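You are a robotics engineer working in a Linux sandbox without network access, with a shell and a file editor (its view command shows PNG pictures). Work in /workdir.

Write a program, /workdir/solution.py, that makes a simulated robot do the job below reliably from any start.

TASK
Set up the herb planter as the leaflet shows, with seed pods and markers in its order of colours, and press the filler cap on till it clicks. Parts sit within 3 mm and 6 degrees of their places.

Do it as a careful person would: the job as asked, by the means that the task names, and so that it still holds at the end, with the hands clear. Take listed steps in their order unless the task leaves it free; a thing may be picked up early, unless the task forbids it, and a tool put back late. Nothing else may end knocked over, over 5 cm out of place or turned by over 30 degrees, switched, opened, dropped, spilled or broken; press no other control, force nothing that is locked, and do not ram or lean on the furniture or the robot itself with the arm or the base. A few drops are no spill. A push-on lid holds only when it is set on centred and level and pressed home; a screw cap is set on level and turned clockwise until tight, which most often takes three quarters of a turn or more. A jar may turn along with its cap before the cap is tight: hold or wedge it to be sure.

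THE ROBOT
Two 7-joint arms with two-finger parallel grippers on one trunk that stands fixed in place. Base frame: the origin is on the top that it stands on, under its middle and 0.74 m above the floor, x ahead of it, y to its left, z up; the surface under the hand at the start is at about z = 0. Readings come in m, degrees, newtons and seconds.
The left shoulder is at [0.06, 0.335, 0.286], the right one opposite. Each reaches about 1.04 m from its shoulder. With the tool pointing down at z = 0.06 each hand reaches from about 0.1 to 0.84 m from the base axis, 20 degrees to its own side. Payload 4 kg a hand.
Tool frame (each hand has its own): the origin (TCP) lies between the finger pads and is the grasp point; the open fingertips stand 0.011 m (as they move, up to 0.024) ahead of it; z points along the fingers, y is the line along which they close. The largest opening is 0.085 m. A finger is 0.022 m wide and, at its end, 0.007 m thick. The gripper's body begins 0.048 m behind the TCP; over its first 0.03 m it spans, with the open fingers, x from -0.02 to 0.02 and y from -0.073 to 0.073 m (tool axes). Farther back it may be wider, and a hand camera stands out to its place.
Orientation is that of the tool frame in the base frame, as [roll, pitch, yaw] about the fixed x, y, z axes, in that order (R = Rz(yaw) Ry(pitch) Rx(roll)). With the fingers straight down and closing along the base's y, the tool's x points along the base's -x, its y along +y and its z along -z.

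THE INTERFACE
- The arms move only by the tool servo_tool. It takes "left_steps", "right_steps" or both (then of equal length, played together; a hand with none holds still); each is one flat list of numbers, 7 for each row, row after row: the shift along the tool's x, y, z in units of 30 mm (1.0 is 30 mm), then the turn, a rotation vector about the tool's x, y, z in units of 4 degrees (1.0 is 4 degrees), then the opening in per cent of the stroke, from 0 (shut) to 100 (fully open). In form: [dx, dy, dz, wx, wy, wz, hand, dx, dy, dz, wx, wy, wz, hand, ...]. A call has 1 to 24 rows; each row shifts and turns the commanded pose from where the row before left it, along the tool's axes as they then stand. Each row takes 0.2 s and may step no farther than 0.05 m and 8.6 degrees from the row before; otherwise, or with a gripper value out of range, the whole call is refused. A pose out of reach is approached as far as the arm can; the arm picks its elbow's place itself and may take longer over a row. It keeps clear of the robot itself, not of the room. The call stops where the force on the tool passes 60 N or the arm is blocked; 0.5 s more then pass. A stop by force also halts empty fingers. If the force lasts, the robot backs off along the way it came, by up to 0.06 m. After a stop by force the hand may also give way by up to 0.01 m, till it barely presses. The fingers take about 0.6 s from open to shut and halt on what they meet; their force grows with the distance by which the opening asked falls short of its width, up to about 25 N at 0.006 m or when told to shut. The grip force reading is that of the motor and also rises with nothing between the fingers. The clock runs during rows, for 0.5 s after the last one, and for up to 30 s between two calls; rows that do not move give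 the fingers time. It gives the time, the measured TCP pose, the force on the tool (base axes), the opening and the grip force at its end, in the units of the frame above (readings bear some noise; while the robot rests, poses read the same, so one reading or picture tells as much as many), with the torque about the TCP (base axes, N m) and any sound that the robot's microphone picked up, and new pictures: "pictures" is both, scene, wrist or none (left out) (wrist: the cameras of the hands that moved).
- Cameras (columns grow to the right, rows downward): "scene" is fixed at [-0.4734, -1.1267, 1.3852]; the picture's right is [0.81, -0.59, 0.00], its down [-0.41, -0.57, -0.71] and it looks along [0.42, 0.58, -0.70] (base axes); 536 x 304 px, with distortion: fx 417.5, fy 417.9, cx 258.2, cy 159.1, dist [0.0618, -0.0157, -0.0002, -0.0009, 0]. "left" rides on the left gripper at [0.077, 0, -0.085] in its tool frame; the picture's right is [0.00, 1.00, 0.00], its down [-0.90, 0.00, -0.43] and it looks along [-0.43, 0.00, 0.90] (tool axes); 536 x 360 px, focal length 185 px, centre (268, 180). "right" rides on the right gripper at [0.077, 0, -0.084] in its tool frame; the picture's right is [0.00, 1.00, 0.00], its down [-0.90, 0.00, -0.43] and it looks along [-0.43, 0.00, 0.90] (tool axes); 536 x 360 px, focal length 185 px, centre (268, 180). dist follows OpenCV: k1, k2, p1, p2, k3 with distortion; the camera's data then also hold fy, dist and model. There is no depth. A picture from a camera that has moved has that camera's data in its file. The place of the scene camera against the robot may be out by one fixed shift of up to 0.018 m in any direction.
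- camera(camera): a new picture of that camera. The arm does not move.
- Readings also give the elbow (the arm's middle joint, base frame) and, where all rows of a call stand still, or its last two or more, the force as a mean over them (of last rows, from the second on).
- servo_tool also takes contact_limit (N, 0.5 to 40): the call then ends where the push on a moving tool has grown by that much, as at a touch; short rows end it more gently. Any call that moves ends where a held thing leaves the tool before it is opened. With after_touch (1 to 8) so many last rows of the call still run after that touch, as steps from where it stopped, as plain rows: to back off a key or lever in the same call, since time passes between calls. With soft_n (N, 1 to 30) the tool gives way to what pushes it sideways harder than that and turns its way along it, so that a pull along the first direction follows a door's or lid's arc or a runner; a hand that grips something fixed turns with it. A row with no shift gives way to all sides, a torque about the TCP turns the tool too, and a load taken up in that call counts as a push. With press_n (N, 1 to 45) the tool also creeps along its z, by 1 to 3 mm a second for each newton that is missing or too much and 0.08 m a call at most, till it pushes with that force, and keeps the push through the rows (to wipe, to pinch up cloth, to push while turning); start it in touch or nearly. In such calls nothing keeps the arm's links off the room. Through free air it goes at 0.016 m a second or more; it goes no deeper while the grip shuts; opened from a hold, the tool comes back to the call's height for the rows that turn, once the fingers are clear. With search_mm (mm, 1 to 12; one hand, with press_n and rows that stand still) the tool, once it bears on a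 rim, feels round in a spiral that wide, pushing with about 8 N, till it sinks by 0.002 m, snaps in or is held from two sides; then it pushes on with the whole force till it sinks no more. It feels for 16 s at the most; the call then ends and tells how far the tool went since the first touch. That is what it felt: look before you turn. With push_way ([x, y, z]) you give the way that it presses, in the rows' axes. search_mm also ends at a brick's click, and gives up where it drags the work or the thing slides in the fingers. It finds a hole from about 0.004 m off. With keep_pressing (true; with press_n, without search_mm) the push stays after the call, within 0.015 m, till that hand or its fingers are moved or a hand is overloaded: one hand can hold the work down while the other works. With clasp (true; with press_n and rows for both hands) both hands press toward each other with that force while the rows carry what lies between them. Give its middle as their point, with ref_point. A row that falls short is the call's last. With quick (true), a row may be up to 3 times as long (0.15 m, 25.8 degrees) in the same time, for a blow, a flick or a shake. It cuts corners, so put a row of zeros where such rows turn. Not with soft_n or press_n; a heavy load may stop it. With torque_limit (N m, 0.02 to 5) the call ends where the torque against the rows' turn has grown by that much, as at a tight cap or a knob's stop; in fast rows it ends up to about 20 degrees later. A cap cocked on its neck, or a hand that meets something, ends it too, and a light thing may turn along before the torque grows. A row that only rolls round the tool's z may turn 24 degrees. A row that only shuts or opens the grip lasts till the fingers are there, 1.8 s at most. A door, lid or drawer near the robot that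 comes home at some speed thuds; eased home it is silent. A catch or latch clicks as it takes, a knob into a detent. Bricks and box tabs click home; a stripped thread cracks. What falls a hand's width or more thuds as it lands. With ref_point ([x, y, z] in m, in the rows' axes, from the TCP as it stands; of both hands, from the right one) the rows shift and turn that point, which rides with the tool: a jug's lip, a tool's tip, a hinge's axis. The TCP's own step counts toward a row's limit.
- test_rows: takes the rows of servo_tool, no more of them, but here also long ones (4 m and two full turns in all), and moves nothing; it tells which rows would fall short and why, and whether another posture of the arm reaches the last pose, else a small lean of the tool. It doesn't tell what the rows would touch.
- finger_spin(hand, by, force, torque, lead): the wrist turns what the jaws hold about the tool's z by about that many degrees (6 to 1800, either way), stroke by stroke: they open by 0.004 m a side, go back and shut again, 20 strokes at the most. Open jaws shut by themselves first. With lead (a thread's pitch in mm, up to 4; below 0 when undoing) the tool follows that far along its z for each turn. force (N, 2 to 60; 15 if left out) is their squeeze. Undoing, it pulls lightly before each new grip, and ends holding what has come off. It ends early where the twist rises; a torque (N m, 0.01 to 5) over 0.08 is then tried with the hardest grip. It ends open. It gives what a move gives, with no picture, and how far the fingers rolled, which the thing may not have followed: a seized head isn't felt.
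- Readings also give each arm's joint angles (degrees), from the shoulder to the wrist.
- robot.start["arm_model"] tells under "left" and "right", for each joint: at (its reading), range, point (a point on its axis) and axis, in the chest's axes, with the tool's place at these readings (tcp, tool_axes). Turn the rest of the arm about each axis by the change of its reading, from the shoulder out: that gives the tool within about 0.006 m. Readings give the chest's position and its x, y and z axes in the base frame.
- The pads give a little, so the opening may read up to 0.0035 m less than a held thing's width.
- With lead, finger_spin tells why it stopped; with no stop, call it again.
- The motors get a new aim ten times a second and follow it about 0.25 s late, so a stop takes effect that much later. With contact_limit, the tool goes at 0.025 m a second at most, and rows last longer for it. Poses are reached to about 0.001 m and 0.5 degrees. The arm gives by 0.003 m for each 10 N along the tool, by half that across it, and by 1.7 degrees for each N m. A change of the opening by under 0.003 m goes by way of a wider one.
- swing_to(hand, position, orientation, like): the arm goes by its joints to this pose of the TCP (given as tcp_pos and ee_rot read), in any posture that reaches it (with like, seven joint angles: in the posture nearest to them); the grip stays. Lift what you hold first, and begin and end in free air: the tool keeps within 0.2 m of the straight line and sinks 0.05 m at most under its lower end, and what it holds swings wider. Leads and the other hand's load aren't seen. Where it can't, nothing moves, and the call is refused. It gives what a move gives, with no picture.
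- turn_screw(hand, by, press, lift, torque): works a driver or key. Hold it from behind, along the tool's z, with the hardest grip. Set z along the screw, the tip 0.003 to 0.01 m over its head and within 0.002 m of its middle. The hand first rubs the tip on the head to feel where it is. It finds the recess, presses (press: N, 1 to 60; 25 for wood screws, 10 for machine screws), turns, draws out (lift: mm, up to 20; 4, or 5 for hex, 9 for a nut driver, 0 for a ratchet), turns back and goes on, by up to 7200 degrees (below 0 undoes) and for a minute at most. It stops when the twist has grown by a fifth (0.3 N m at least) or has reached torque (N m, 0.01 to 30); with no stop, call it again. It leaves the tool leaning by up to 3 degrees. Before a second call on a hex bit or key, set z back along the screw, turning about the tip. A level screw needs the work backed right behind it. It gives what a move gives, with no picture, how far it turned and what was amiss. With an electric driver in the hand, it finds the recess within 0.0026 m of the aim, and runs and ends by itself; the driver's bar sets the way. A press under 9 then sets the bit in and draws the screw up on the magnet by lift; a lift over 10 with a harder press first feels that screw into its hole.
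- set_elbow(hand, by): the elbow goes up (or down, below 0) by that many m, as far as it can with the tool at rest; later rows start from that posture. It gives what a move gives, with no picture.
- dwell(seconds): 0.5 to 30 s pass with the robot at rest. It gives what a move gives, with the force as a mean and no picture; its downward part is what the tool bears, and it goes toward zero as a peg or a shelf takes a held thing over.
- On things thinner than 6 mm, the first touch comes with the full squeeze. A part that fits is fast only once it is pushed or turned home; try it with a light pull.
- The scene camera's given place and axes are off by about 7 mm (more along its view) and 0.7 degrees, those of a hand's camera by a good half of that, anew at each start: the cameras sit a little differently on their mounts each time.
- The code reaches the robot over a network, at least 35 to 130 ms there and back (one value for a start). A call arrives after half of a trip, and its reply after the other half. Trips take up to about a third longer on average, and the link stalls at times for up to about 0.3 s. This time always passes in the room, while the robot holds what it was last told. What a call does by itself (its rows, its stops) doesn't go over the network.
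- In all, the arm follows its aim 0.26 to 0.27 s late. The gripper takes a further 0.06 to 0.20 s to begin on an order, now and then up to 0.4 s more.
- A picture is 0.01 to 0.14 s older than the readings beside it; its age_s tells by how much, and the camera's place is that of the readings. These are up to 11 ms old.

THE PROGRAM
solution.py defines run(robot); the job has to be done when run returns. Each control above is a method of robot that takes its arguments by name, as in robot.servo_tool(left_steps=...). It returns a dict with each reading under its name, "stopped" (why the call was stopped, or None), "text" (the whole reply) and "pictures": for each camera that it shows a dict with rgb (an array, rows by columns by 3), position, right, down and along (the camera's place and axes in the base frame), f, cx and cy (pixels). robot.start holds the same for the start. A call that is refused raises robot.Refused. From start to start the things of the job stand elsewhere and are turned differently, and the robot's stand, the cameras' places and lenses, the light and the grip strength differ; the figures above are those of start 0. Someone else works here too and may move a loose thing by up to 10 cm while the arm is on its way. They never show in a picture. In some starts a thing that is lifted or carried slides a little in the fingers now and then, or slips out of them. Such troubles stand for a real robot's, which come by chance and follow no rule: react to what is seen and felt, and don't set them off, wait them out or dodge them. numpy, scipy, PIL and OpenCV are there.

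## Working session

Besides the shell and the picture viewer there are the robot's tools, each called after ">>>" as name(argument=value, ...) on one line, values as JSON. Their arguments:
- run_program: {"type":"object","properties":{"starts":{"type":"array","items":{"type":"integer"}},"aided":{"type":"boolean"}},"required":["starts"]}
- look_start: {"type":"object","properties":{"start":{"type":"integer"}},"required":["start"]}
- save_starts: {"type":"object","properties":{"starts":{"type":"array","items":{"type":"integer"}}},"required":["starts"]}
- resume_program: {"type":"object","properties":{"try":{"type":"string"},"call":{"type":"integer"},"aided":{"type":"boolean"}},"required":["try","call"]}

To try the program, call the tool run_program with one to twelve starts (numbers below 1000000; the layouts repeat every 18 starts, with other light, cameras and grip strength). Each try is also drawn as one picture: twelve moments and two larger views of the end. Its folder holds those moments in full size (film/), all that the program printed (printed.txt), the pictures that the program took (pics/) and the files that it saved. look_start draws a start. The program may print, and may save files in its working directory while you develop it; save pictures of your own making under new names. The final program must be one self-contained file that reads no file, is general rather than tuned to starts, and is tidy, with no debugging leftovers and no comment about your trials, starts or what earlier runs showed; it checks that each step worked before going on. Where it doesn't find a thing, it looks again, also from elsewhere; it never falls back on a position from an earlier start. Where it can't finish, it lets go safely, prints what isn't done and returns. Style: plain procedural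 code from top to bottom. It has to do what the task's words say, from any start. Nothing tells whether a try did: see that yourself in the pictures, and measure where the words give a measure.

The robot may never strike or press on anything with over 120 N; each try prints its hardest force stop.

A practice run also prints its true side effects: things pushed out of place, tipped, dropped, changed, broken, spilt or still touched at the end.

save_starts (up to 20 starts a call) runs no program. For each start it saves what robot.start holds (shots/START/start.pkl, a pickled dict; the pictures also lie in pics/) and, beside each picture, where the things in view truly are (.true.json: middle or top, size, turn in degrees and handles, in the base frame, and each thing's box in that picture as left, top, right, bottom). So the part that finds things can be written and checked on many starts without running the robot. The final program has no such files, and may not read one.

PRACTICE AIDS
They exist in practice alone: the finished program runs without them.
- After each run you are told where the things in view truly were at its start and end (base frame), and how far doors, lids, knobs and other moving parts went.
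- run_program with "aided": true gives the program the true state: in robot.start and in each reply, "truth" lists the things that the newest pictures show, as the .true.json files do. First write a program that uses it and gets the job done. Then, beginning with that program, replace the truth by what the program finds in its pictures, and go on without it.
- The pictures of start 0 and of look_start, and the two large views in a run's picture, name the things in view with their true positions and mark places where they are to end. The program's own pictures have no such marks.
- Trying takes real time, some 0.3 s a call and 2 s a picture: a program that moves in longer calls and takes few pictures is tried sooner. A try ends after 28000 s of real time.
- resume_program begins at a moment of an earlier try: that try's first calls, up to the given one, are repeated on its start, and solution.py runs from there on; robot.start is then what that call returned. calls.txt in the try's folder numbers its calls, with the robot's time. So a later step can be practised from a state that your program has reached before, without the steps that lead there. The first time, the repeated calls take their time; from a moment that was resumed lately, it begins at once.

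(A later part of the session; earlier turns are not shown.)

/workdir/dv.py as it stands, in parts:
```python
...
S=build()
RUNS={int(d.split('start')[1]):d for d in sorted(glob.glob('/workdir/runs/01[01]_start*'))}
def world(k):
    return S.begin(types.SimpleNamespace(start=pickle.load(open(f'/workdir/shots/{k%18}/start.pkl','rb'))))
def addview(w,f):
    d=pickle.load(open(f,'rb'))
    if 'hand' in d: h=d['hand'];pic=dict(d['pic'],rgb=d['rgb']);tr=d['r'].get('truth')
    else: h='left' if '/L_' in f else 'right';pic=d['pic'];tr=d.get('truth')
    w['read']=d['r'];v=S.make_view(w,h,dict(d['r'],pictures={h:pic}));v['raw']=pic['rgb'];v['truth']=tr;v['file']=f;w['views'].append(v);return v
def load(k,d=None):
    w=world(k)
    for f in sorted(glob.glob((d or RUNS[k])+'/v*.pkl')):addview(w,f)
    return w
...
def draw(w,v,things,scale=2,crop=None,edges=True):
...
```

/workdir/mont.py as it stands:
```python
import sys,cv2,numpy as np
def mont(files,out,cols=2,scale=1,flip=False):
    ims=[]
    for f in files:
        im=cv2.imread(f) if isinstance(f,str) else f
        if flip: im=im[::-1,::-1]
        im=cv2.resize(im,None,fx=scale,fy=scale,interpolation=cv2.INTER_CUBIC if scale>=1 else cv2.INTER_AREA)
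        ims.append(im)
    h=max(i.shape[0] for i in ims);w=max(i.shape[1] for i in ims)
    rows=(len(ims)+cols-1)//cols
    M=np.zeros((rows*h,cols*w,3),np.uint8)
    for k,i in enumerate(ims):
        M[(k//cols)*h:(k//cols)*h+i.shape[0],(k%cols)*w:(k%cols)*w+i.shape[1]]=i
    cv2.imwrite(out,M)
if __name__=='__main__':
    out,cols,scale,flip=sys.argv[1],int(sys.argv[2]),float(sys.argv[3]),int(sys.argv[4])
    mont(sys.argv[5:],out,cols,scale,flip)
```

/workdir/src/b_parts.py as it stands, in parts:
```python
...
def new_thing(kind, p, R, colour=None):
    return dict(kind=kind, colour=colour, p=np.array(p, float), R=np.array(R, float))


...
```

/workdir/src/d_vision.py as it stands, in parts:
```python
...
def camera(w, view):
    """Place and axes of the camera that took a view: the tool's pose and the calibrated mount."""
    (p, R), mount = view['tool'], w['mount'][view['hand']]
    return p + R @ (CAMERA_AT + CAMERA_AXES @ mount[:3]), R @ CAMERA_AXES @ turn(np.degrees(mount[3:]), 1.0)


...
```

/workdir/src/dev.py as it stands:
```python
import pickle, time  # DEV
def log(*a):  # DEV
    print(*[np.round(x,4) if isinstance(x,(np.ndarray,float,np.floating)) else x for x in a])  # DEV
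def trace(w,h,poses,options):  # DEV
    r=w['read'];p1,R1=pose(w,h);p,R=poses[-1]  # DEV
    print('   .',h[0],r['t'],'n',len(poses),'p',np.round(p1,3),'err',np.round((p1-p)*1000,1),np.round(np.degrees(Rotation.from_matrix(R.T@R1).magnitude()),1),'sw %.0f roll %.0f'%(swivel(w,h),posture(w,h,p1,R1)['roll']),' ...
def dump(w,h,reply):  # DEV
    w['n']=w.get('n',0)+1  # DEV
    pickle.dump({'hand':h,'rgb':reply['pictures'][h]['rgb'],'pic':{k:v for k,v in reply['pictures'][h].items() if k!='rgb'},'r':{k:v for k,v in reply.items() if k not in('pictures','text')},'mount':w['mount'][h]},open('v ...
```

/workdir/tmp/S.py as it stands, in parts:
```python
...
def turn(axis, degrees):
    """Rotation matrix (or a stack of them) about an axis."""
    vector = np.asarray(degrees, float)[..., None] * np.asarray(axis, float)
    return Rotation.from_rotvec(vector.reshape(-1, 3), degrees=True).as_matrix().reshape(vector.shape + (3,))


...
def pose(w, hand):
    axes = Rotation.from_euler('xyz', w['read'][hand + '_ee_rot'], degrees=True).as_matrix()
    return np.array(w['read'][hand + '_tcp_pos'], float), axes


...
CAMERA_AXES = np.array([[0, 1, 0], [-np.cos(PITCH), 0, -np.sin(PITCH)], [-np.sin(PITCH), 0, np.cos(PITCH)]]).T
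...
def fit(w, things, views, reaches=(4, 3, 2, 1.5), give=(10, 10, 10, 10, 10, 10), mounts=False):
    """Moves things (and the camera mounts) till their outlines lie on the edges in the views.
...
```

```bash
cd /workdir; cat src/d_vision.py; cat dv.py t1.py src/t_survey.py sim0.py
```

```text
# ---------------------------------------------------------------- seeing

PITCH = np.radians(25.5)
CAMERA_AT = np.array([0.077, 0.0, -0.085])
CAMERA_AXES = np.array([[0, 1, 0], [-np.cos(PITCH), 0, -np.sin(PITCH)], [-np.sin(PITCH), 0, np.cos(PITCH)]]).T
# The way in which red, green and blue change from the surroundings into each tone.
CONTRAST = dict(green=(-0.6, 1, -0.5), purple=(0.3, -1.1, 0.8), yellow=(0.1, 0.7, -1.1), red=(1, -1.2, 0),
                blue=(-1, 0, 0.9), orange=(1, -0.6, -0.7), black=(-0.35, -0.35, -0.2), brown=(-0.3, -0.4, -0.2),
                white=(0, 0.3, 0.7), clear=(-1.5, 1, 0.5), tank=(-1.6, 1, 0))


def camera(w, view):
    """Place and axes of the camera that took a view: the tool's pose and the calibrated mount."""
    (p, R), mount = view['tool'], w['mount'][view['hand']]
    return p + R @ (CAMERA_AT + CAMERA_AXES @ mount[:3]), R @ CAMERA_AXES @ turn(np.degrees(mount[3:]), 1.0)


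def project(view, cam, points):
    local = (points - cam[0]) @ cam[1]
    return local[..., :2] / np.maximum(local[..., 2:], 0.002) * view['focal'] + view['centre']


def sample(image, pixels):
    pixels = np.float32(pixels)
    return cv2.remap(image, pixels[..., 0], pixels[..., 1], cv2.INTER_LINEAR)


def finger_mask(w, view):
    """1 where the picture is not hidden by the gripper."""
    (p, R), cam = view['tool'], camera(w, view)
    sections = finger_sections(view['gap'])
    lumps = [[(x * half, side * y, z) for z, inner, outer, half in sections[k:k + 2] for x in (-1, 1) for y in (inner, outer)]
             for k in range(len(sections) - 1) for side in (-1, 1)]
    lumps.append(list(itertools.product((-0.018, 0.018), (-0.04, 0.04), (-0.069, -0.1))))
    hidden = np.zeros(view['rgb'].shape[:2], np.uint8)
    for lump in lumps:
        pixels = np.clip(project(view, cam, p + np.array(lump) @ R.T), -9000, 9000)
        cv2.fillConvexPoly(hidden, cv2.convexHull(np.int32(pixels)), 1)
    hidden[[0, -1]] = hidden[:, [0, -1]] = 1
    size = 7 if w['mount'][view['hand']].any() else 15
    return np.float32(1 - cv2.dilate(hidden, np.ones((size, size), np.uint8)))


def white_balance(rgb):
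    """Takes out the colour cast, from the commonest near-grey colour: that of table and walls."""
    pixels = rgb[::4, ::4].reshape(-1, 3)
    pixels = np.log(pixels[(pixels.min(1) > 45) & (pixels.max(1) < 245)])
    casts, cast = pixels - pixels.mean(1, keepdims=True), np.array([0.04, 0.0, -0.04])
    for radius in (0.25, 0.16, 0.12):
        near = np.linalg.norm(casts - cast, axis=1) < radius
        if near.sum() > 200:
            cast = np.median(casts[near], axis=0)
    return rgb * np.float32(np.exp(-cast))


def make_view(w, hand, reply):
    picture = reply['pictures'][hand]
    rgb = white_balance(cv2.GaussianBlur(np.float32(picture['rgb']), (0, 0), 0.6))
    view = dict(hand=hand, tool=pose(w, hand), gap=width(w, hand), time=reply['t'], rgb=rgb, focal=picture['f'],
                centre=np.array([picture['cx'], picture['cy']]) - 0.5, blocks=obstacles_to_sight(w, hand))
    view['free'] = finger_mask(w, view)
    return view


def obstacles_to_sight(w, hand):
    far = other(hand)
    return TRUNK + [column(w, hand), column(w, far)] + arm_solids(w, far, *pose(w, far), w['read'][far + '_elbow'])


def look(w, hand):
    """Takes a picture with the hand at rest and keeps it."""
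    reply = rest(w, hand, pictures='wrist')
    dump(w, hand, reply)  # DEV
    w['views'].append(make_view(w, hand, reply))
    return w['views'][-1]


def in_sight(w, view, points, but=()):
    """Which points the view shows, given the gripper, the robot and the known things in between."""
    cam = camera(w, view)
    seen = sample(view['free'], project(view, cam, points)[None])[0] > 0.99
    if seen.any():
        solids = view['blocks'] + w.get('leaflet', []) + [
            solid for thing in w['things'] if thing['kind'] != 'dome' and not any(thing is t for t in but)
            and thing.get('since', 0) <= view['time'] for solid in solids_of(thing)]
        ray = cam[0] - points[seen]
        length = np.linalg.norm(ray, axis=1)[:, None]
        reach = np.minimum(np.geomspace(0.003, 0.5, 32), length)
        seen[seen] = distance(solids, points[seen, None] + reach[..., None] * unit(ray)[:, None], 0.001).min(1) > -0.0005
    return seen


def outline(thing, view, cam):
    """Points on the edges that a thing shows to a camera, their outward normals in the picture, and their tones."""
    eye = (cam[0] - thing['p']) @ thing['R']
    parts = [part for part in SHAPES[thing['kind']] if part['tone'] or thing['kind'] == 'deck']
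    hulls = []
    for part in parts:
        points = part['rings'].reshape(-1, 3)
        pixels = project(view, cam, to_world(thing, points))
        order = cv2.convexHull(np.float32(pixels), returnPoints=False).ravel()
        order = np.r_[order, order[0]]
        sides = np.diff(pixels[order], axis=0)
        hulls.append((points[order], pixels[order[:-1]], unit(sides[:, ::-1] * [1, -1]), np.linalg.norm(sides, axis=1)))
    edges = []
    for part, (points, _, normals, lengths) in zip(parts, hulls):
        run = np.r_[0, np.cumsum(lengths)]
        count = int(np.clip(run[-1] / 2.5, 8, 130))
        at = (np.arange(count) + 0.5) / count * run[-1]
        edges.append((part, np.transpose([np.interp(at, run, points[:, k]) for k in range(3)]),
                      normals[np.searchsorted(run, at) - 1]))
    for x, y, radius in np.array(HOLES.get(thing['kind'], [])) / 1000:
        out = turn(UP, np.linspace(0, 360, int(radius * 1500) + 6, endpoint=False))[:, :, 0]
        points = [x, y, 0] + radius * out
        points[:, 2] = np.where(dot(out, eye - points) * eye[2] > 0, 2 * parts[0]['half'][2], 0)
        ends = project(view, cam, to_world(thing, [points, points + 1e-4 * np.cross(UP, out)]))
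        edges.append((parts[0], points, unit((ends[1] - ends[0])[:, ::-1] * [1, -1]) * np.sign(eye[2])))
    found = []
    for part, points, normals in edges:
        if part['tone'] is None:
            continue
        pixels = project(view, cam, to_world(thing, points))
        keep = np.ones(len(points), bool)
        for rival, (_, corner, normal, _) in zip(parts, hulls):
            nearer = np.linalg.norm(rival['centre'] - eye) < np.linalg.norm(part['centre'] - eye)
            if rival is not part and (rival['tone'] in (part['tone'], None) or part['tone'] == 'clear'
                                      or nearer and rival['tone'] != 'clear'):
                keep &= ((pixels + normals) @ normal.T - dot(corner, normal)).max(1) > 0
        found.append((points[keep], normals[keep], np.tile(CONTRAST[tone_of(thing, part)], (keep.sum(), 1))))
    return [np.concatenate(each) for each in zip(*found)]


def find_edges(view, pixels, normals, contrast, reach):
    """Searches along each normal for the edge of the tone: its offset in pixels and its strength (0 to 1)."""
    steps = np.arange(-reach - 1.5, reach + 1.51, 0.5)
    along = normals[:, ::-1] * [0.8, -0.8]
    profile = sum(sample(view['rgb'], (pixels + k * along)[:, None] + steps[:, None] * normals[:, None])
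                  for k in (-1, 1)) / 2
    change = profile[:, :-4] - profile[:, 4:]
    level = (profile[:, :-4] + profile[:, 4:]).mean(-1) / 2 + 30
    slope = np.maximum(dot(change, contrast[:, None]), 0)
    strength = slope / (slope + 0.1 * level)
    steps, rows = steps[2:-2], np.arange(len(pixels))
    peak = (slope[:, 1:-1] >= slope[:, :-2]) & (slope[:, 1:-1] >= slope[:, 2:])
    best = 1 + np.argmax(peak * strength[:, 1:-1] * np.exp(-0.5 * (steps[1:-1] / reach) ** 2), axis=1)
    a, b, c = (slope[rows, best + k] for k in (-1, 0, 1))
    offset = steps[best] + 0.5 * np.clip(0.5 * (a - c) / np.minimum(a - 2 * b + c, -1e-6), -0.5, 0.5)
    return offset, strength[rows, best] * peak[rows, best - 1]


def fit(w, things, views, reaches=(4, 3, 2, 1.5), give=(10, 10, 10, 10, 10, 10), mounts=False):
    """Moves things (and the camera mounts) till their outlines lie on the edges in the views.

    `give` is how far a thing is expected to shift (mm) and turn (degrees) along and about the base's axes.
    Sets each thing's 'match', the share of its outline that was found, and 'seen', the number of points tried.
    """
    count = 6 * len(things) + 12
    prior = np.r_[np.tile(np.multiply(give, [1e-3] * 3 + [np.pi / 180] * 3), len(things)),
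                  np.tile([0.004] * 3 + [0.008] * 3, 2) * (1 if mounts else 1e-5)] ** -2.0
    moved = np.r_[np.zeros(count - 12), np.concatenate([w['mount'][hand] for hand in HANDS]) * mounts]
    models = {}
    for round_, reach in enumerate(reaches):
        normal, pull = np.diag(prior), -prior * moved
        for i, thing in enumerate(things):
            hits, centre = [], middle(thing)
            for j, view in enumerate(views):
                cam = camera(w, view)
                if round_ % 2 == 0:
                    model = outline(thing, view, cam) if ((centre - cam[0]) @ cam[1])[2] > 0.03 else None
                    seen = in_sight(w, view, to_world(thing, model[0]), [thing]) if model else np.zeros(1)
                    models[i, j] = [each[seen] for each in model] if seen.sum() > 4 else None
                if models[i, j] is None:
                    continue
                points, normals, contrast = models[i, j]
                points = to_world(thing, points)
                pixels = project(view, cam, points)
                offset, strength = find_edges(view, pixels, normals, contrast, reach)
                hits.append(np.minimum(strength / 0.5, 1) * np.exp(-0.5 * (offset / 0.8) ** 2))
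                depth = ((points - cam[0]) @ cam[1][:, 2])[:, None]
                slope = np.c_[normals * view['focal'], -dot(normals, pixels - view['centre'])] @ cam[1].T / depth
                rows, k = np.zeros((len(points), count)), count - 12 + 6 * HANDS.index(view['hand'])
                rows[:, 6 * i:6 * i + 6] = np.c_[slope, np.cross(points - centre, slope)]
                rows[:, k:k + 6] = -np.c_[slope @ cam[1], np.cross(points - cam[0], slope) @ cam[1]]
                weight = strength ** 2 / (1 + (offset / (0.3 * reach)) ** 2) / 0.5
                normal += rows.T @ (rows * weight[:, None])
                pull += rows.T @ (offset * weight)
            hits = np.concatenate(hits + [[]])
            thing['match'], thing['seen'] = hits.sum() / (len(hits) + 5), len(hits)
        step = np.linalg.solve(normal, pull)
        moved += step
        for thing, change in zip(things, step.reshape(-1, 6)):
            centre, spin = middle(thing), turn(np.degrees(change[3:]), 1.0)
            thing['p'], thing['R'] = centre + change[:3] + spin @ (thing['p'] - centre), spin @ thing['R']
        if mounts:
            w['mount'].update(zip(HANDS, moved[-12:].reshape(2, 6).copy()))


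# offline helpers: build the module from src and load recorded views
import glob,pickle,sys,types,importlib,numpy as np,cv2,time
from mont import mont
np.set_printoptions(precision=4,suppress=True,linewidth=200)
def build():
    files=sorted(glob.glob('/workdir/src/[a-k]_*.py'));files.insert(1,'/workdir/src/dev.py')
    src=''.join(open(f).read() for f in files);open('/workdir/tmp/S.py','w').write(src);sys.path.insert(0,'/workdir/tmp')
    import S;return S
S=build()
RUNS={int(d.split('start')[1]):d for d in sorted(glob.glob('/workdir/runs/01[01]_start*'))}
def world(k):
    return S.begin(types.SimpleNamespace(start=pickle.load(open(f'/workdir/shots/{k%18}/start.pkl','rb'))))
def addview(w,f):
    d=pickle.load(open(f,'rb'))
    if 'hand' in d: h=d['hand'];pic=dict(d['pic'],rgb=d['rgb']);tr=d['r'].get('truth')
    else: h='left' if '/L_' in f else 'right';pic=d['pic'];tr=d.get('truth')
    w['read']=d['r'];v=S.make_view(w,h,dict(d['r'],pictures={h:pic}));v['raw']=pic['rgb'];v['truth']=tr;v['file']=f;w['views'].append(v);return v
def load(k,d=None):
    w=world(k)
    for f in sorted(glob.glob((d or RUNS[k])+'/v*.pkl')):addview(w,f)
    return w
KIND={'planter deck':'deck','pod cup':'cup','sprouting dome':'dome','filler cap':'cap','float gauge':'gauge'}
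COL=dict(basil='green',chive='purple',dill='yellow',thyme='red')
def truth(views):
    T={}
    for v in views:
        for t in v['truth'] or []:T[t['name'],tuple(t['centre'])]=t
    out=[]
    for (n,c),t in T.items():
        kind=KIND.get(n) or ('pod' if 'seed' in n else 'marker' if 'marker' in n else None)
        if kind is None:continue
        th=S.new_thing(kind,np.array(c)-[0,0,t['size'][2]/2],S.turn(S.UP,t['yaw']),COL.get(n.split()[0]));th['c']=np.array(c);th['tilt']=t['tilt'];out.append(th)
    return out
def draw(w,v,things,scale=2,crop=None,edges=True):
    cam=S.camera(w,v);im=cv2.resize(v['raw'][...,::-1],None,fx=scale,fy=scale,interpolation=cv2.INTER_CUBIC)
    cs,_=cv2.findContours(np.uint8(v['free']),cv2.RETR_LIST,cv2.CHAIN_APPROX_NONE);cv2.polylines(im,[np.int32(c*scale+scale//2) for c in cs],True,(0,255,255),1)
    for t in things:
        if ((S.middle(t)-cam[0])@cam[1])[2]<0.03:continue
        P,N,C=S.outline(t,v,cam);P=S.to_world(t,P);uv=S.project(v,cam,P);ok=S.in_sight(w,v,P,[t])
        if not ok.any():continue
        off,st=S.find_edges(v,uv,N,C,1.5);hit=np.minimum(st/0.5,1)*np.exp(-0.5*(off/0.8)**2)
        for q,o,hh in zip(uv,ok,hit):
            if o:cv2.circle(im,tuple(np.int32(((q+0.5)*scale-0.5)*16)),8*max(1,scale//3),(255,255,0) if hh>0.5 else (255,0,255),-1,cv2.LINE_AA,4)
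    if crop is not None:
        c=np.int32((S.project(v,cam,crop[0])+0.5)*scale);r=crop[1];im=cv2.copyMakeBorder(im,r,r,r,r,0);c=np.clip(c,0,[536*scale-1,360*scale-1]);im=im[c[1]:c[1]+2*r,c[0]:c[0]+2*r]
    return im[::-1,::-1].copy()
from dv import *
w=world(0)
V=[addview(w,f) for f in sorted(glob.glob('runs/004_start0/?_deck*.pkl'))]
deck=S.new_thing('deck',[0.302,0.226,0.008],S.turn(S.UP,-1));w['things']=[deck]
t=time.time();S.fit(w,[deck],V,(8,8,6,6,4,3,2,2,1.5,1.5),mounts=True);print(time.time()-t,deck,{h:m*1000 for h,m in w['mount'].items()})
print(np.array(pickle.load(open('tmp/ba_tcp_0.pkl','rb'))[0])*1000)
pickle.dump(w['mount'],open('tmp/mount0.pkl','wb'))
for v in V:v['free']=S.finger_mask(w,v)
A=[addview(w,f'runs/009_start0/{n}.pkl') for n in('R_over_marker','L_over_cap','R_over_dome')]
mont([draw(w,v,[deck]) for v in V[:3]]+[draw(w,v,[]) for v in A],'tmp/m.png',2,0.9)
def solids_of(t): return []
def load_points(w,h): return None
def ring_pose(w,h,bearing,radius,z,lean,roll=180):
    s=w['arm'][h]['shoulder'];p=np.r_[(s+turn(UP,bearing)[:,0]*radius)[:2],z]
    return p,pointing_down(bearing+roll,lean)
def run(robot):
    w=begin(robot)
    ymax=max(0.45,pose(w,'left')[0][1]+0.09)
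    w['room']=[half_space([0,0,0.12],UP),half_space([0,ymax,0],[0,-1,0]),half_space([0.62,0,0],[-1,0,0])]
    def shot(h,p,R):
        ok=travel(w,h,p,R);log('SHOT',h,p,ok)
        r=rest(w,h,pictures='wrist');dump(w,h,r)
    h='right'
    shot(h,np.array([0.40,-0.03,0.30]),pointing_down(0,35))
    shot(h,np.array([0.40,-0.2,0.30]),pointing_down(-30,30))
    for b in(50,15,-20,-50): shot(h,*ring_pose(w,h,b,0.40,0.32,-25))
    for b in(-65,-30,5,40,75): shot(h,*ring_pose(w,h,b,0.28,0.28,0))
    travel(w,h,*ring_pose(w,h,-45,0.33,0.33,0))
    h='left'
    travel(w,h,np.array([0.40,0.28,0.30]),pointing_down(-70,0))
    shot(h,np.array([0.40,0.2,0.30]),pointing_down(-70,25))
    for b in(-40,-5): shot(h,*ring_pose(w,h,b,0.40,0.32,-25))
    for b in(0,-35,-70): shot(h,*ring_pose(w,h,b,0.28,0.28,0))
    print(' '*2500)
# kinematic stand-in for the robot, to check planning offline
import pickle,numpy as np,types
from scipy.spatial.transform import Rotation
def make(S,k):
    s=pickle.load(open(f'/workdir/shots/{k}/start.pkl','rb'));rb=types.SimpleNamespace(start=s,Refused=ValueError)
    W=S.begin(rb);st=dict(s);st['pictures']={h:s['pictures'][h] for h in S.HANDS}
    def put(h,p,R):
        st[h+'_tcp_pos']=p.tolist();st[h+'_ee_rot']=Rotation.from_matrix(R).as_euler('xyz',degrees=True).tolist()
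        g=S.posture(W,h,p,R);st[h+'_elbow']=g['elbow'].tolist();q=list(st[h+'_joint angles']);q[6]=round(float((g['roll']-180)*(1 if h=='right' else -1)));st[h+'_joint angles']=q
    def servo_tool(**kw):
        for h in S.HANDS:
            if h+'_steps' in kw:
                W['read']=st;p,R=S.pose(W,h);rows=np.reshape(kw[h+'_steps'],(-1,7));assert len(rows)<=24
                for r in rows:
                    assert np.linalg.norm(r[:3])*0.03<=0.05 and np.linalg.norm(r[3:6])*4<=8.6,r
                    p=p+R@r[:3]*0.03;R=R@Rotation.from_rotvec(r[3:6]*4,degrees=True).as_matrix()
                put(h,p,R);st['t']=round(st['t']+0.2*len(rows)+0.6,1);st[h+'_gripper_width']=round(rows[-1,6]*0.00085,4)
        return {k:v for k,v in st.items() if k!='arm_model'}
    def swing(hand,**kw):
        W['read']=st;put(hand,*S.pose(W,hand));return {k:v for k,v in st.items() if k!='arm_model'}
    rb.servo_tool=servo_tool;rb.swing_to=swing;rb.set_elbow=swing
    return rb
```

View /workdir/start0/pics/000_scene.png

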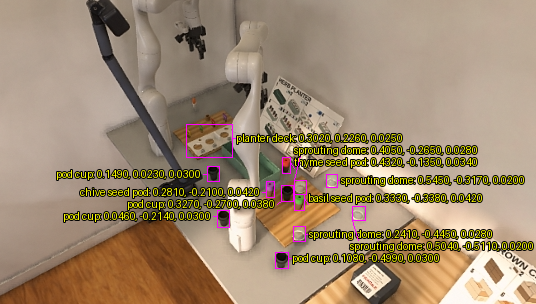

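```bash
cd /workdir; cat mont.py sv.py; ls runs/004_start0 runs/005_start0 runs/006_start0 runs/009_start0 runs/003_start0 | tr '\n' ' '; cat > t2.py <<'E'
from dv import *
k=int(sys.argv[1]);w=load(k)
mont([v['raw'][::-1,::-1,::-1] for v in w['views'][:16]],'tmp/m.png',4,0.9)
E
python t2.py 9
```

```text
import sys,cv2,numpy as np
def mont(files,out,cols=2,scale=1,flip=False):
    ims=[]
    for f in files:
        im=cv2.imread(f) if isinstance(f,str) else f
        if flip: im=im[::-1,::-1]
        im=cv2.resize(im,None,fx=scale,fy=scale,interpolation=cv2.INTER_CUBIC if scale>=1 else cv2.INTER_AREA)
        ims.append(im)
    h=max(i.shape[0] for i in ims);w=max(i.shape[1] for i in ims)
    rows=(len(ims)+cols-1)//cols
    M=np.zeros((rows*h,cols*w,3),np.uint8)
    for k,i in enumerate(ims):
        M[(k//cols)*h:(k//cols)*h+i.shape[0],(k%cols)*w:(k%cols)*w+i.shape[1]]=i
    cv2.imwrite(out,M)
if __name__=='__main__':
    out,cols,scale,flip=sys.argv[1],int(sys.argv[2]),float(sys.argv[3]),int(sys.argv[4])
    mont(sys.argv[5:],out,cols,scale,flip)
import glob,pickle,numpy as np,cv2
from scipy.spatial.transform import Rotation as Rot
from mont import mont
np.set_printoptions(precision=4,suppress=True,linewidth=200)
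RUNS={int(d.split('start')[1]):d for d in sorted(glob.glob('/workdir/runs/01[01]_start*'))}
def raw(d): return [pickle.load(open(f,'rb')) for f in sorted(glob.glob(d+'/v*.pkl'))]
runs/003_start0: calls.txt cap.pkl cups.pkl deck.pkl deck2.pkl film film.png gauge.pkl leaf_-0.1_0.22.pkl leaf_-0.1_0.3.pkl leaf_0.07_0.22.pkl leaf_0.07_0.3.pkl leaf_above.pkl leaf_done.pkl markers.pkl pics printed.txt solution.py tank.pkl  runs/004_start0: L_deck0.pkl L_deck1.pkl L_deck2.pkl L_deck3.pkl L_deck4.pkl L_deck5.pkl L_deck6.pkl L_deck7.pkl L_deck8.pkl L_deck9.pkl L_deckc0.pkl L_deckc1.pkl L_deckc2.pkl L_deckc3.pkl R_deck0.pkl R_deck1.pkl R_deck2.pkl R_deck3.pkl R_deck4.pkl R_tank0.pkl R_tank1.pkl R_tank2.pkl R_tank3.pkl R_tank4.pkl R_tank5.pkl R_tank6.pkl calls.txt film film.png pics printed.txt solution.py  runs/005_start0: L_cap0.pkl L_cap1.pkl L_gauge0.pkl L_gauge1.pkl L_mark0.pkl L_mark1.pkl L_tank0.pkl R_cup0.pkl R_cup1.pkl R_cup2.pkl R_dome0.pkl R_dome1.pkl R_dome2.pkl R_pod0.pkl R_pod1.pkl calls.txt film film.png pics printed.txt solution.py  runs/006_start0: L_cup.pkl L_dome.pkl L_done_deck.pkl L_done_gauge.pkl L_done_marker.pkl L_g100.pkl L_g30.pkl L_g70.pkl L_gside.pkl L_hold_cap.pkl L_hold_deck.pkl L_hold_gauge.pkl L_hold_marker.pkl L_over_cap.pkl L_over_deck.pkl L_over_gauge.pkl L_over_marker.pkl L_pod.pkl R_cap.pkl R_deck.pkl R_done_cup.pkl R_done_dome.pkl R_done_pod.pkl R_end.pkl R_gauge.pkl R_hold_cup.pkl R_hold_dome.pkl R_hold_pod.pkl R_marker.pkl R_over_cup.pkl R_over_dome.pkl R_over_pod.pkl calls.txt film film.png pics printed.txt solution.py  runs/009_start0: L_done_cap.pkl L_done_deck.pkl L_done_gauge.pkl L_hold_deck.pkl L_over_cap.pkl L_over_deck.pkl L_over_gauge.pkl L_side0.pkl L_side1.pkl L_side2.pkl R_done_cup.pkl R_done_dome.pkl R_done_marker.pkl R_done_pod.pkl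 R_end0.pkl R_end1.pkl R_end2.pkl R_end3.pkl R_end4.pkl R_end5.pkl R_end6.pkl R_end7.pkl R_end8.pkl R_hold_marker.pkl R_over_cup.pkl R_over_dome.pkl R_over_marker.pkl R_over_pod.pkl calls.txt film film.png pics printed.txt solution.py 
```

View /workdir/tmp/m.png

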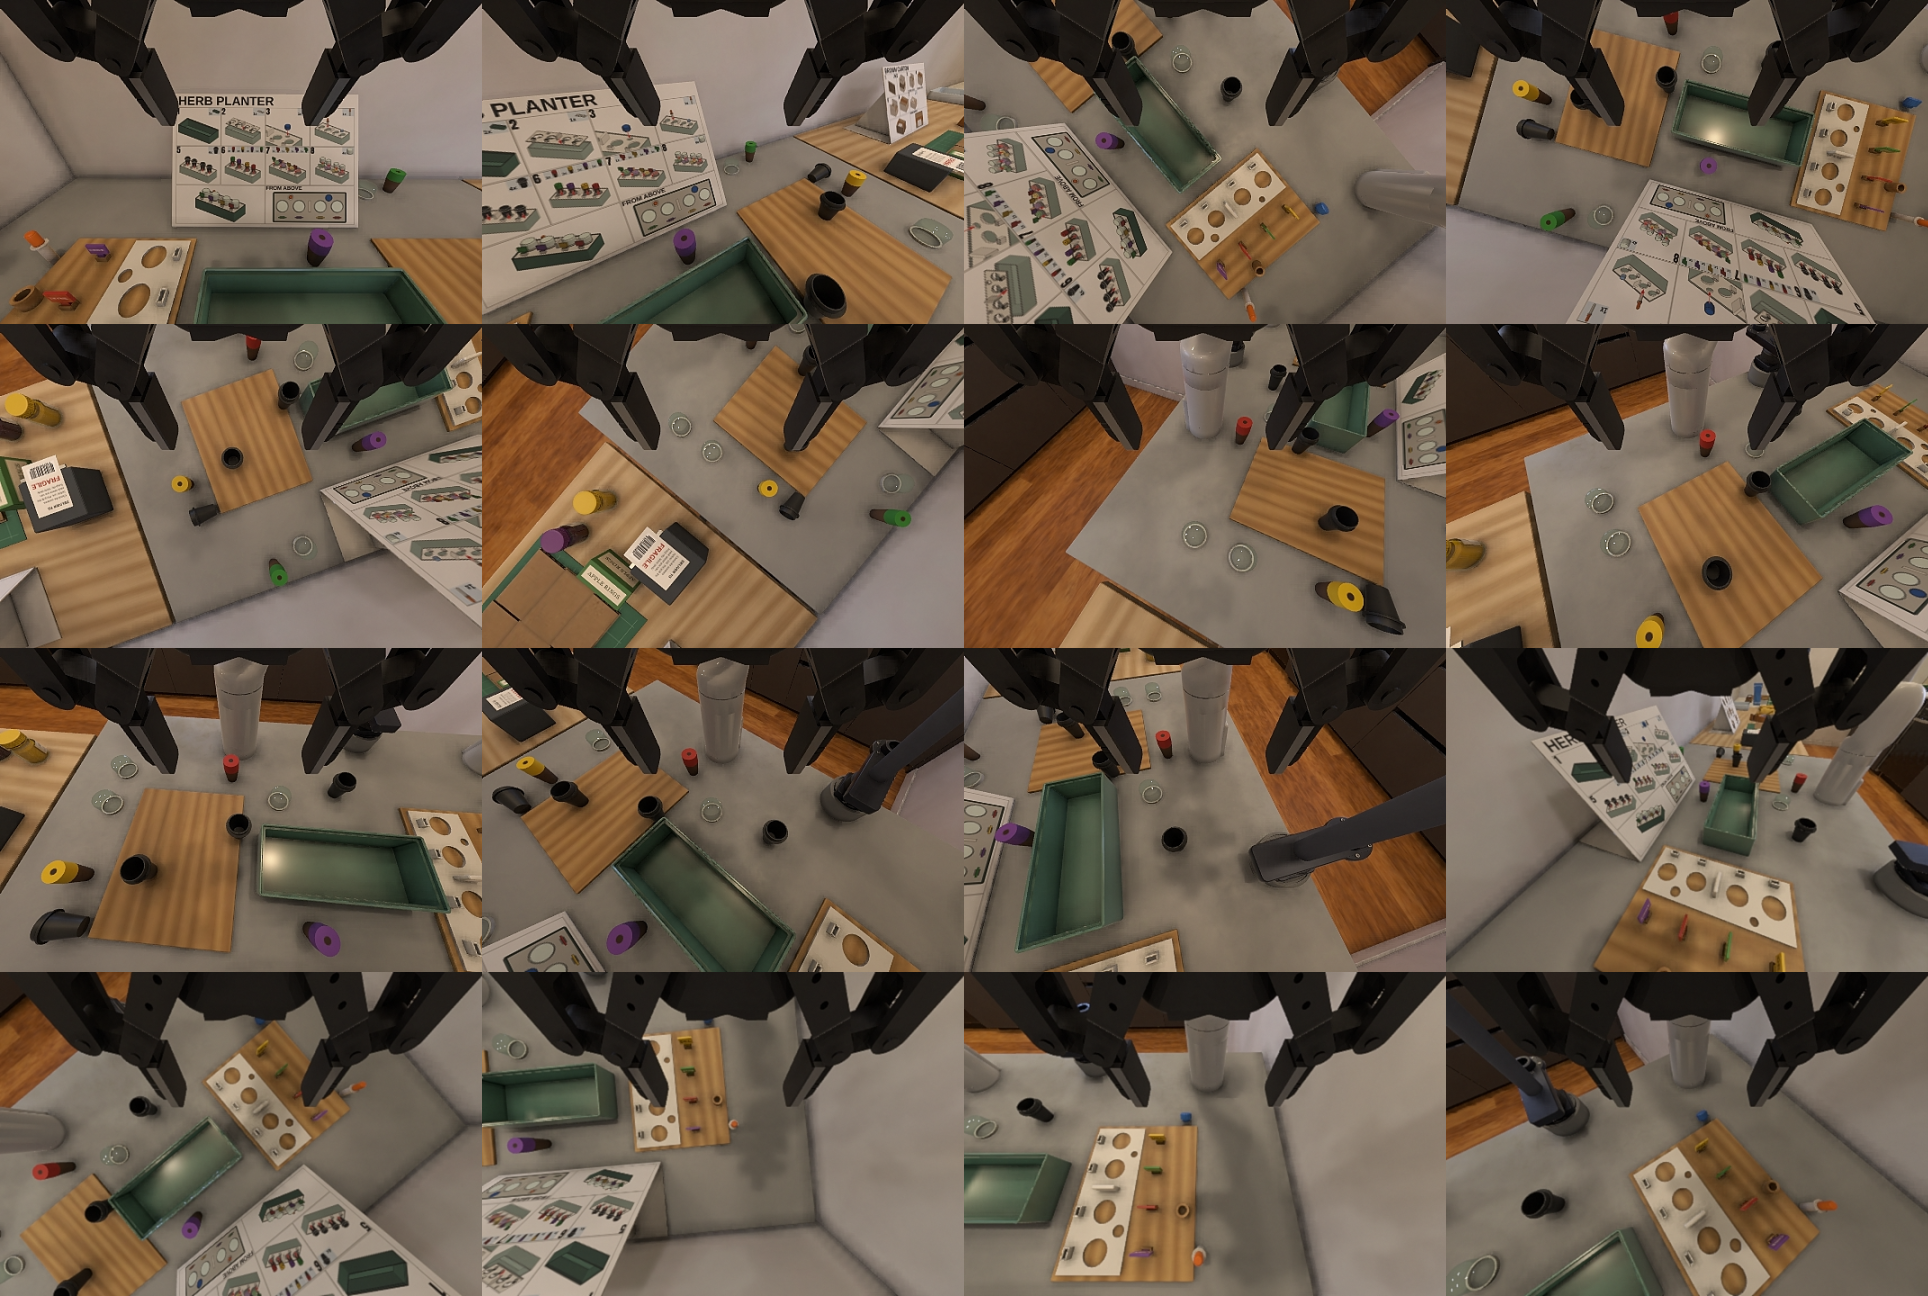

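```bash
cd /workdir; cat > t2.py <<'E'
from dv import *
from scipy.spatial.transform import Rotation as Rot
for k in sorted(RUNS):
    for h in S.HANDS:
        out=[]
        for f in sorted(glob.glob(RUNS[k]+'/v*.pkl')):
            d=pickle.load(open(f,'rb'))
            if d['hand']!=h:continue
            p,R=S.pose({'read':d['r']},h);c=d['pic']
            A=np.c_[c['right'],c['down'],c['along']]
            out.append(np.r_[R.T@(c['position']-p)*1000,Rot.from_matrix(S.CAMERA_AXES.T@R.T@A).as_rotvec(degrees=True),c['f'],c['cx'],c['cy']])
        out=np.array(out);print(k,h[0],np.round(out.mean(0),1),np.round(out.std(0)[:6],1),d['rgb'].shape,[x for x in c if x not in('position','right','down','along','f','cx','cy')])
E
python t2.py; cat start0/pics/000_left.json
```

```text
0 l [ 77.   -0.4 -84.8   0.   -0.    0.1 184.8 268.  180. ] [0.2 0.3 0.1 0.  0.  0. ] (360, 536, 3) ['age_s']
0 r [ 76.6  -0.6 -85.4   0.   -0.    0.1 184.8 268.  180. ] [0.9 1.  0.2 0.  0.  0. ] (360, 536, 3) ['age_s']
1 l [ 77.8   0.1 -84.3  -0.   -0.    0.  184.8 268.  180. ] [0.2 0.3 0.1 0.  0.  0. ] (360, 536, 3) ['age_s']
1 r [ 77.4  -0.4 -84.9  -0.   -0.    0.  184.8 268.  180. ] [0.7 0.8 0.2 0.1 0.1 0. ] (360, 536, 3) ['age_s']
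2 l [ 76.8   0.2 -84.6   0.   -0.1   0.  184.8 268.  180. ] [0.2 0.2 0.1 0.  0.  0. ] (360, 536, 3) ['age_s']
2 r [ 76.9   0.5 -84.9   0.   -0.    0.  184.8 268.  180. ] [0.9 0.8 0.3 0.  0.  0. ] (360, 536, 3) ['age_s']
3 l [ 76.8   0.1 -84.7   0.    0.   -0.  184.8 268.  180. ] [0.3 0.1 0.1 0.  0.  0. ] (360, 536, 3) ['age_s']
3 r [ 77.3   0.4 -84.8  -0.    0.   -0.1 184.8 268.  180. ] [0.9 0.7 0.3 0.  0.  0. ] (360, 536, 3) ['age_s']
4 l [ 76.7   0.2 -84.7   0.1  -0.    0.  184.8 268.  180. ] [0.3 0.3 0.2 0.  0.  0. ] (360, 536, 3) ['age_s']
4 r [ 77.2   0.6 -84.9   0.   -0.    0.  184.8 268.  180. ] [1.  0.8 0.3 0.  0.  0. ] (360, 536, 3) ['age_s']
5 l [ 76.8   0.1 -84.8  -0.    0.   -0.  184.8 268.  180. ] [0.2 0.1 0.1 0.  0.  0. ] (360, 536, 3) ['age_s']
5 r [ 76.4   0.2 -85.1  -0.    0.   -0.  184.8 268.  180. ] [0.6 0.7 0.2 0.  0.  0. ] (360, 536, 3) ['age_s']
6 l [ 77.1  -0.1 -84.7   0.   -0.    0.  184.8 268.  180. ] [0.2 0.3 0.1 0.  0.  0. ] (360, 536, 3) ['age_s']
6 r [ 76.9  -0.8 -85.3   0.    0.    0.  184.8 268.  180. ] [1.  1.1 0.3 0.  0.  0. ] (360, 536, 3) ['age_s']
7 l [ 77.1   0.1 -84.6   0.    0.   -0.  184.8 268.  180. ] [0.2 0.2 0.1 0.  0.  0. ] (360, 536, 3) ['age_s']
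7 r [ 77.3   0.  -84.8   0.   -0.   -0.  184.8 268.  180. ] [0.8 0.7 0.4 0.  0.  0. ] (360, 536, 3) ['age_s']
8 l [ 76.6   0.1 -84.7   0.   -0.    0.  184.8 268.  180. ] [0.2 0.2 0.1 0.  0.  0. ] (360, 536, 3) ['age_s']
8 r [ 77.1   0.5 -85.    0.   -0.    0.1 184.8 268.  180. ] [1.  0.9 0.3 0.  0.  0. ] (360, 536, 3) ['age_s']
9 l [ 76.7  -0.1 -84.8  -0.   -0.    0.  184.8 268.  180. ] [0.2 0.3 0.2 0.  0.  0. ] (360, 536, 3) ['age_s']
9 r [ 76.4   0.3 -85.3  -0.   -0.    0.  184.8 268.  180. ] [0.7 1.  0.3 0.1 0.  0. ] (360, 536, 3) ['age_s']
10 l [ 76.7   0.  -84.8  -0.    0.    0.1 184.8 268.  180. ] [0.2 0.1 0.2 0.  0.  0. ] (360, 536, 3) ['age_s']
10 r [ 77.6   0.4 -84.7  -0.   -0.    0.1 184.8 268.  180. ] [0.7 1.1 0.3 0.  0.1 0. ] (360, 536, 3) ['age_s']
11 l [ 77.   -0.3 -84.7   0.   -0.    0.  184.8 268.  180. ] [0.1 0.4 0.1 0.  0.  0. ] (360, 536, 3) ['age_s']
11 r [ 76.6  -0.5 -85.3   0.   -0.    0.  184.8 268.  180. ] [0.9 0.9 0.3 0.  0.  0. ] (360, 536, 3) ['age_s']
12 l [ 77.    0.2 -84.6   0.   -0.   -0.  184.8 268.  180. ] [0.3 0.1 0.2 0.  0.  0. ] (360, 536, 3) ['age_s']
12 r [ 77.3  -0.1 -84.7   0.    0.   -0.  184.8 268.  180. ] [0.7 0.7 0.3 0.  0.  0. ] (360, 536, 3) ['age_s']
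13 l [ 76.7   0.1 -84.8   0.    0.1  -0.1 184.8 268.  180. ] [0.1 0.2 0.1 0.  0.  0. ] (360, 536, 3) ['age_s']
13 r [ 76.7   0.6 -85.2   0.    0.   -0.1 184.8 268.  180. ] [0.7 1.  0.2 0.  0.  0. ] (360, 536, 3) ['age_s']
14 l [ 76.8  -0.1 -84.7   0.    0.1  -0.1 184.8 268.  180. ] [0.2 0.2 0.3 0.1 0.1 0. ] (360, 536, 3) ['age_s']
14 r [ 76.6  -0.4 -85.1   0.    0.1  -0.1 184.8 268.  180. ] [0.5 0.6 0.2 0.  0.  0. ] (360, 536, 3) ['age_s']
15 l [ 77.    0.3 -84.7   0.   -0.1  -0.  184.8 268.  180. ] [0.4 0.2 0.2 0.  0.  0. ] (360, 536, 3) ['age_s']
15 r [ 77.4   0.4 -84.9   0.   -0.    0.  184.8 268.  180. ] [1.3 0.9 0.4 0.  0.1 0. ] (360, 536, 3) ['age_s']
{"position": [0.3146, 0.5088, 0.4003], "right": [0.0012, 1.0, -0.0009], "down": [0.9026, -0.0008, 0.4306], "along": [0.4306, -0.0013, -0.9026], "f": 184.8, "cx": 268.0, "cy": 180.0, "age_s": 0.036}
```

```bash
cd /workdir
cat > t2.py <<'E'
from dv import *
w=world(0);w['mount']=pickle.load(open('tmp/mount0.pkl','rb'))
V=[addview(w,f) for f in sorted(glob.glob('runs/004_start0/?_deck*.pkl'))]
deck=S.new_thing('deck',[0.302,0.226,0.008],S.turn(S.UP,-1));w['things']=[deck]
S.fit(w,[deck],V,(4,3,2,2,1.5,1.5))
print(deck)
for i,v in enumerate(V):print(i,v['file'][-12:],S.camera(w,v)[0])
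mont([draw(w,V[10],[deck],3),draw(w,V[12],[deck],3)],'tmp/m.png',1,0.9)
E
python t2.py
```

```text
{'kind': 'deck', 'colour': None, 'p': array([0.3017, 0.2261, 0.0092]), 'R': array([[ 0.9998,  0.0193, -0.    ],
       [-0.0193,  0.9998, -0.0022],
       [-0.    ,  0.0022,  1.    ]]), 'match': np.float64(0.8344307497941925), 'seen': 5452}
0 /L_deck0.pkl [0.2718 0.2238 0.2632]
1 /L_deck1.pkl [0.2803 0.246  0.2633]
2 /L_deck2.pkl [0.3003 0.2534 0.2341]
3 /L_deck3.pkl [0.3001 0.3436 0.2006]
4 /L_deck4.pkl [0.3007 0.1749 0.2281]
5 /L_deck5.pkl [0.3185 0.2459 0.2128]
6 /L_deck6.pkl [0.2827 0.2036 0.2624]
7 /L_deck7.pkl [0.3021 0.1995 0.234 ]
8 /L_deck8.pkl [0.2982 0.1987 0.2552]
9 /L_deck9.pkl [0.3706 0.2241 0.3068]
10 L_deckc0.pkl [0.2117 0.2239 0.1639]
11 L_deckc1.pkl [0.3497 0.2239 0.1651]
12 L_deckc2.pkl [0.3682 0.2194 0.1641]
13 L_deckc3.pkl [0.228  0.2196 0.1638]
14 /R_deck0.pkl [0.303  0.1976 0.2682]
15 /R_deck1.pkl [0.2523 0.1745 0.2598]
16 /R_deck2.pkl [0.304  0.108  0.2065]
17 /R_deck3.pkl [0.2747 0.2243 0.2673]
18 /R_deck4.pkl [0.3001 0.1747 0.268 ]
```

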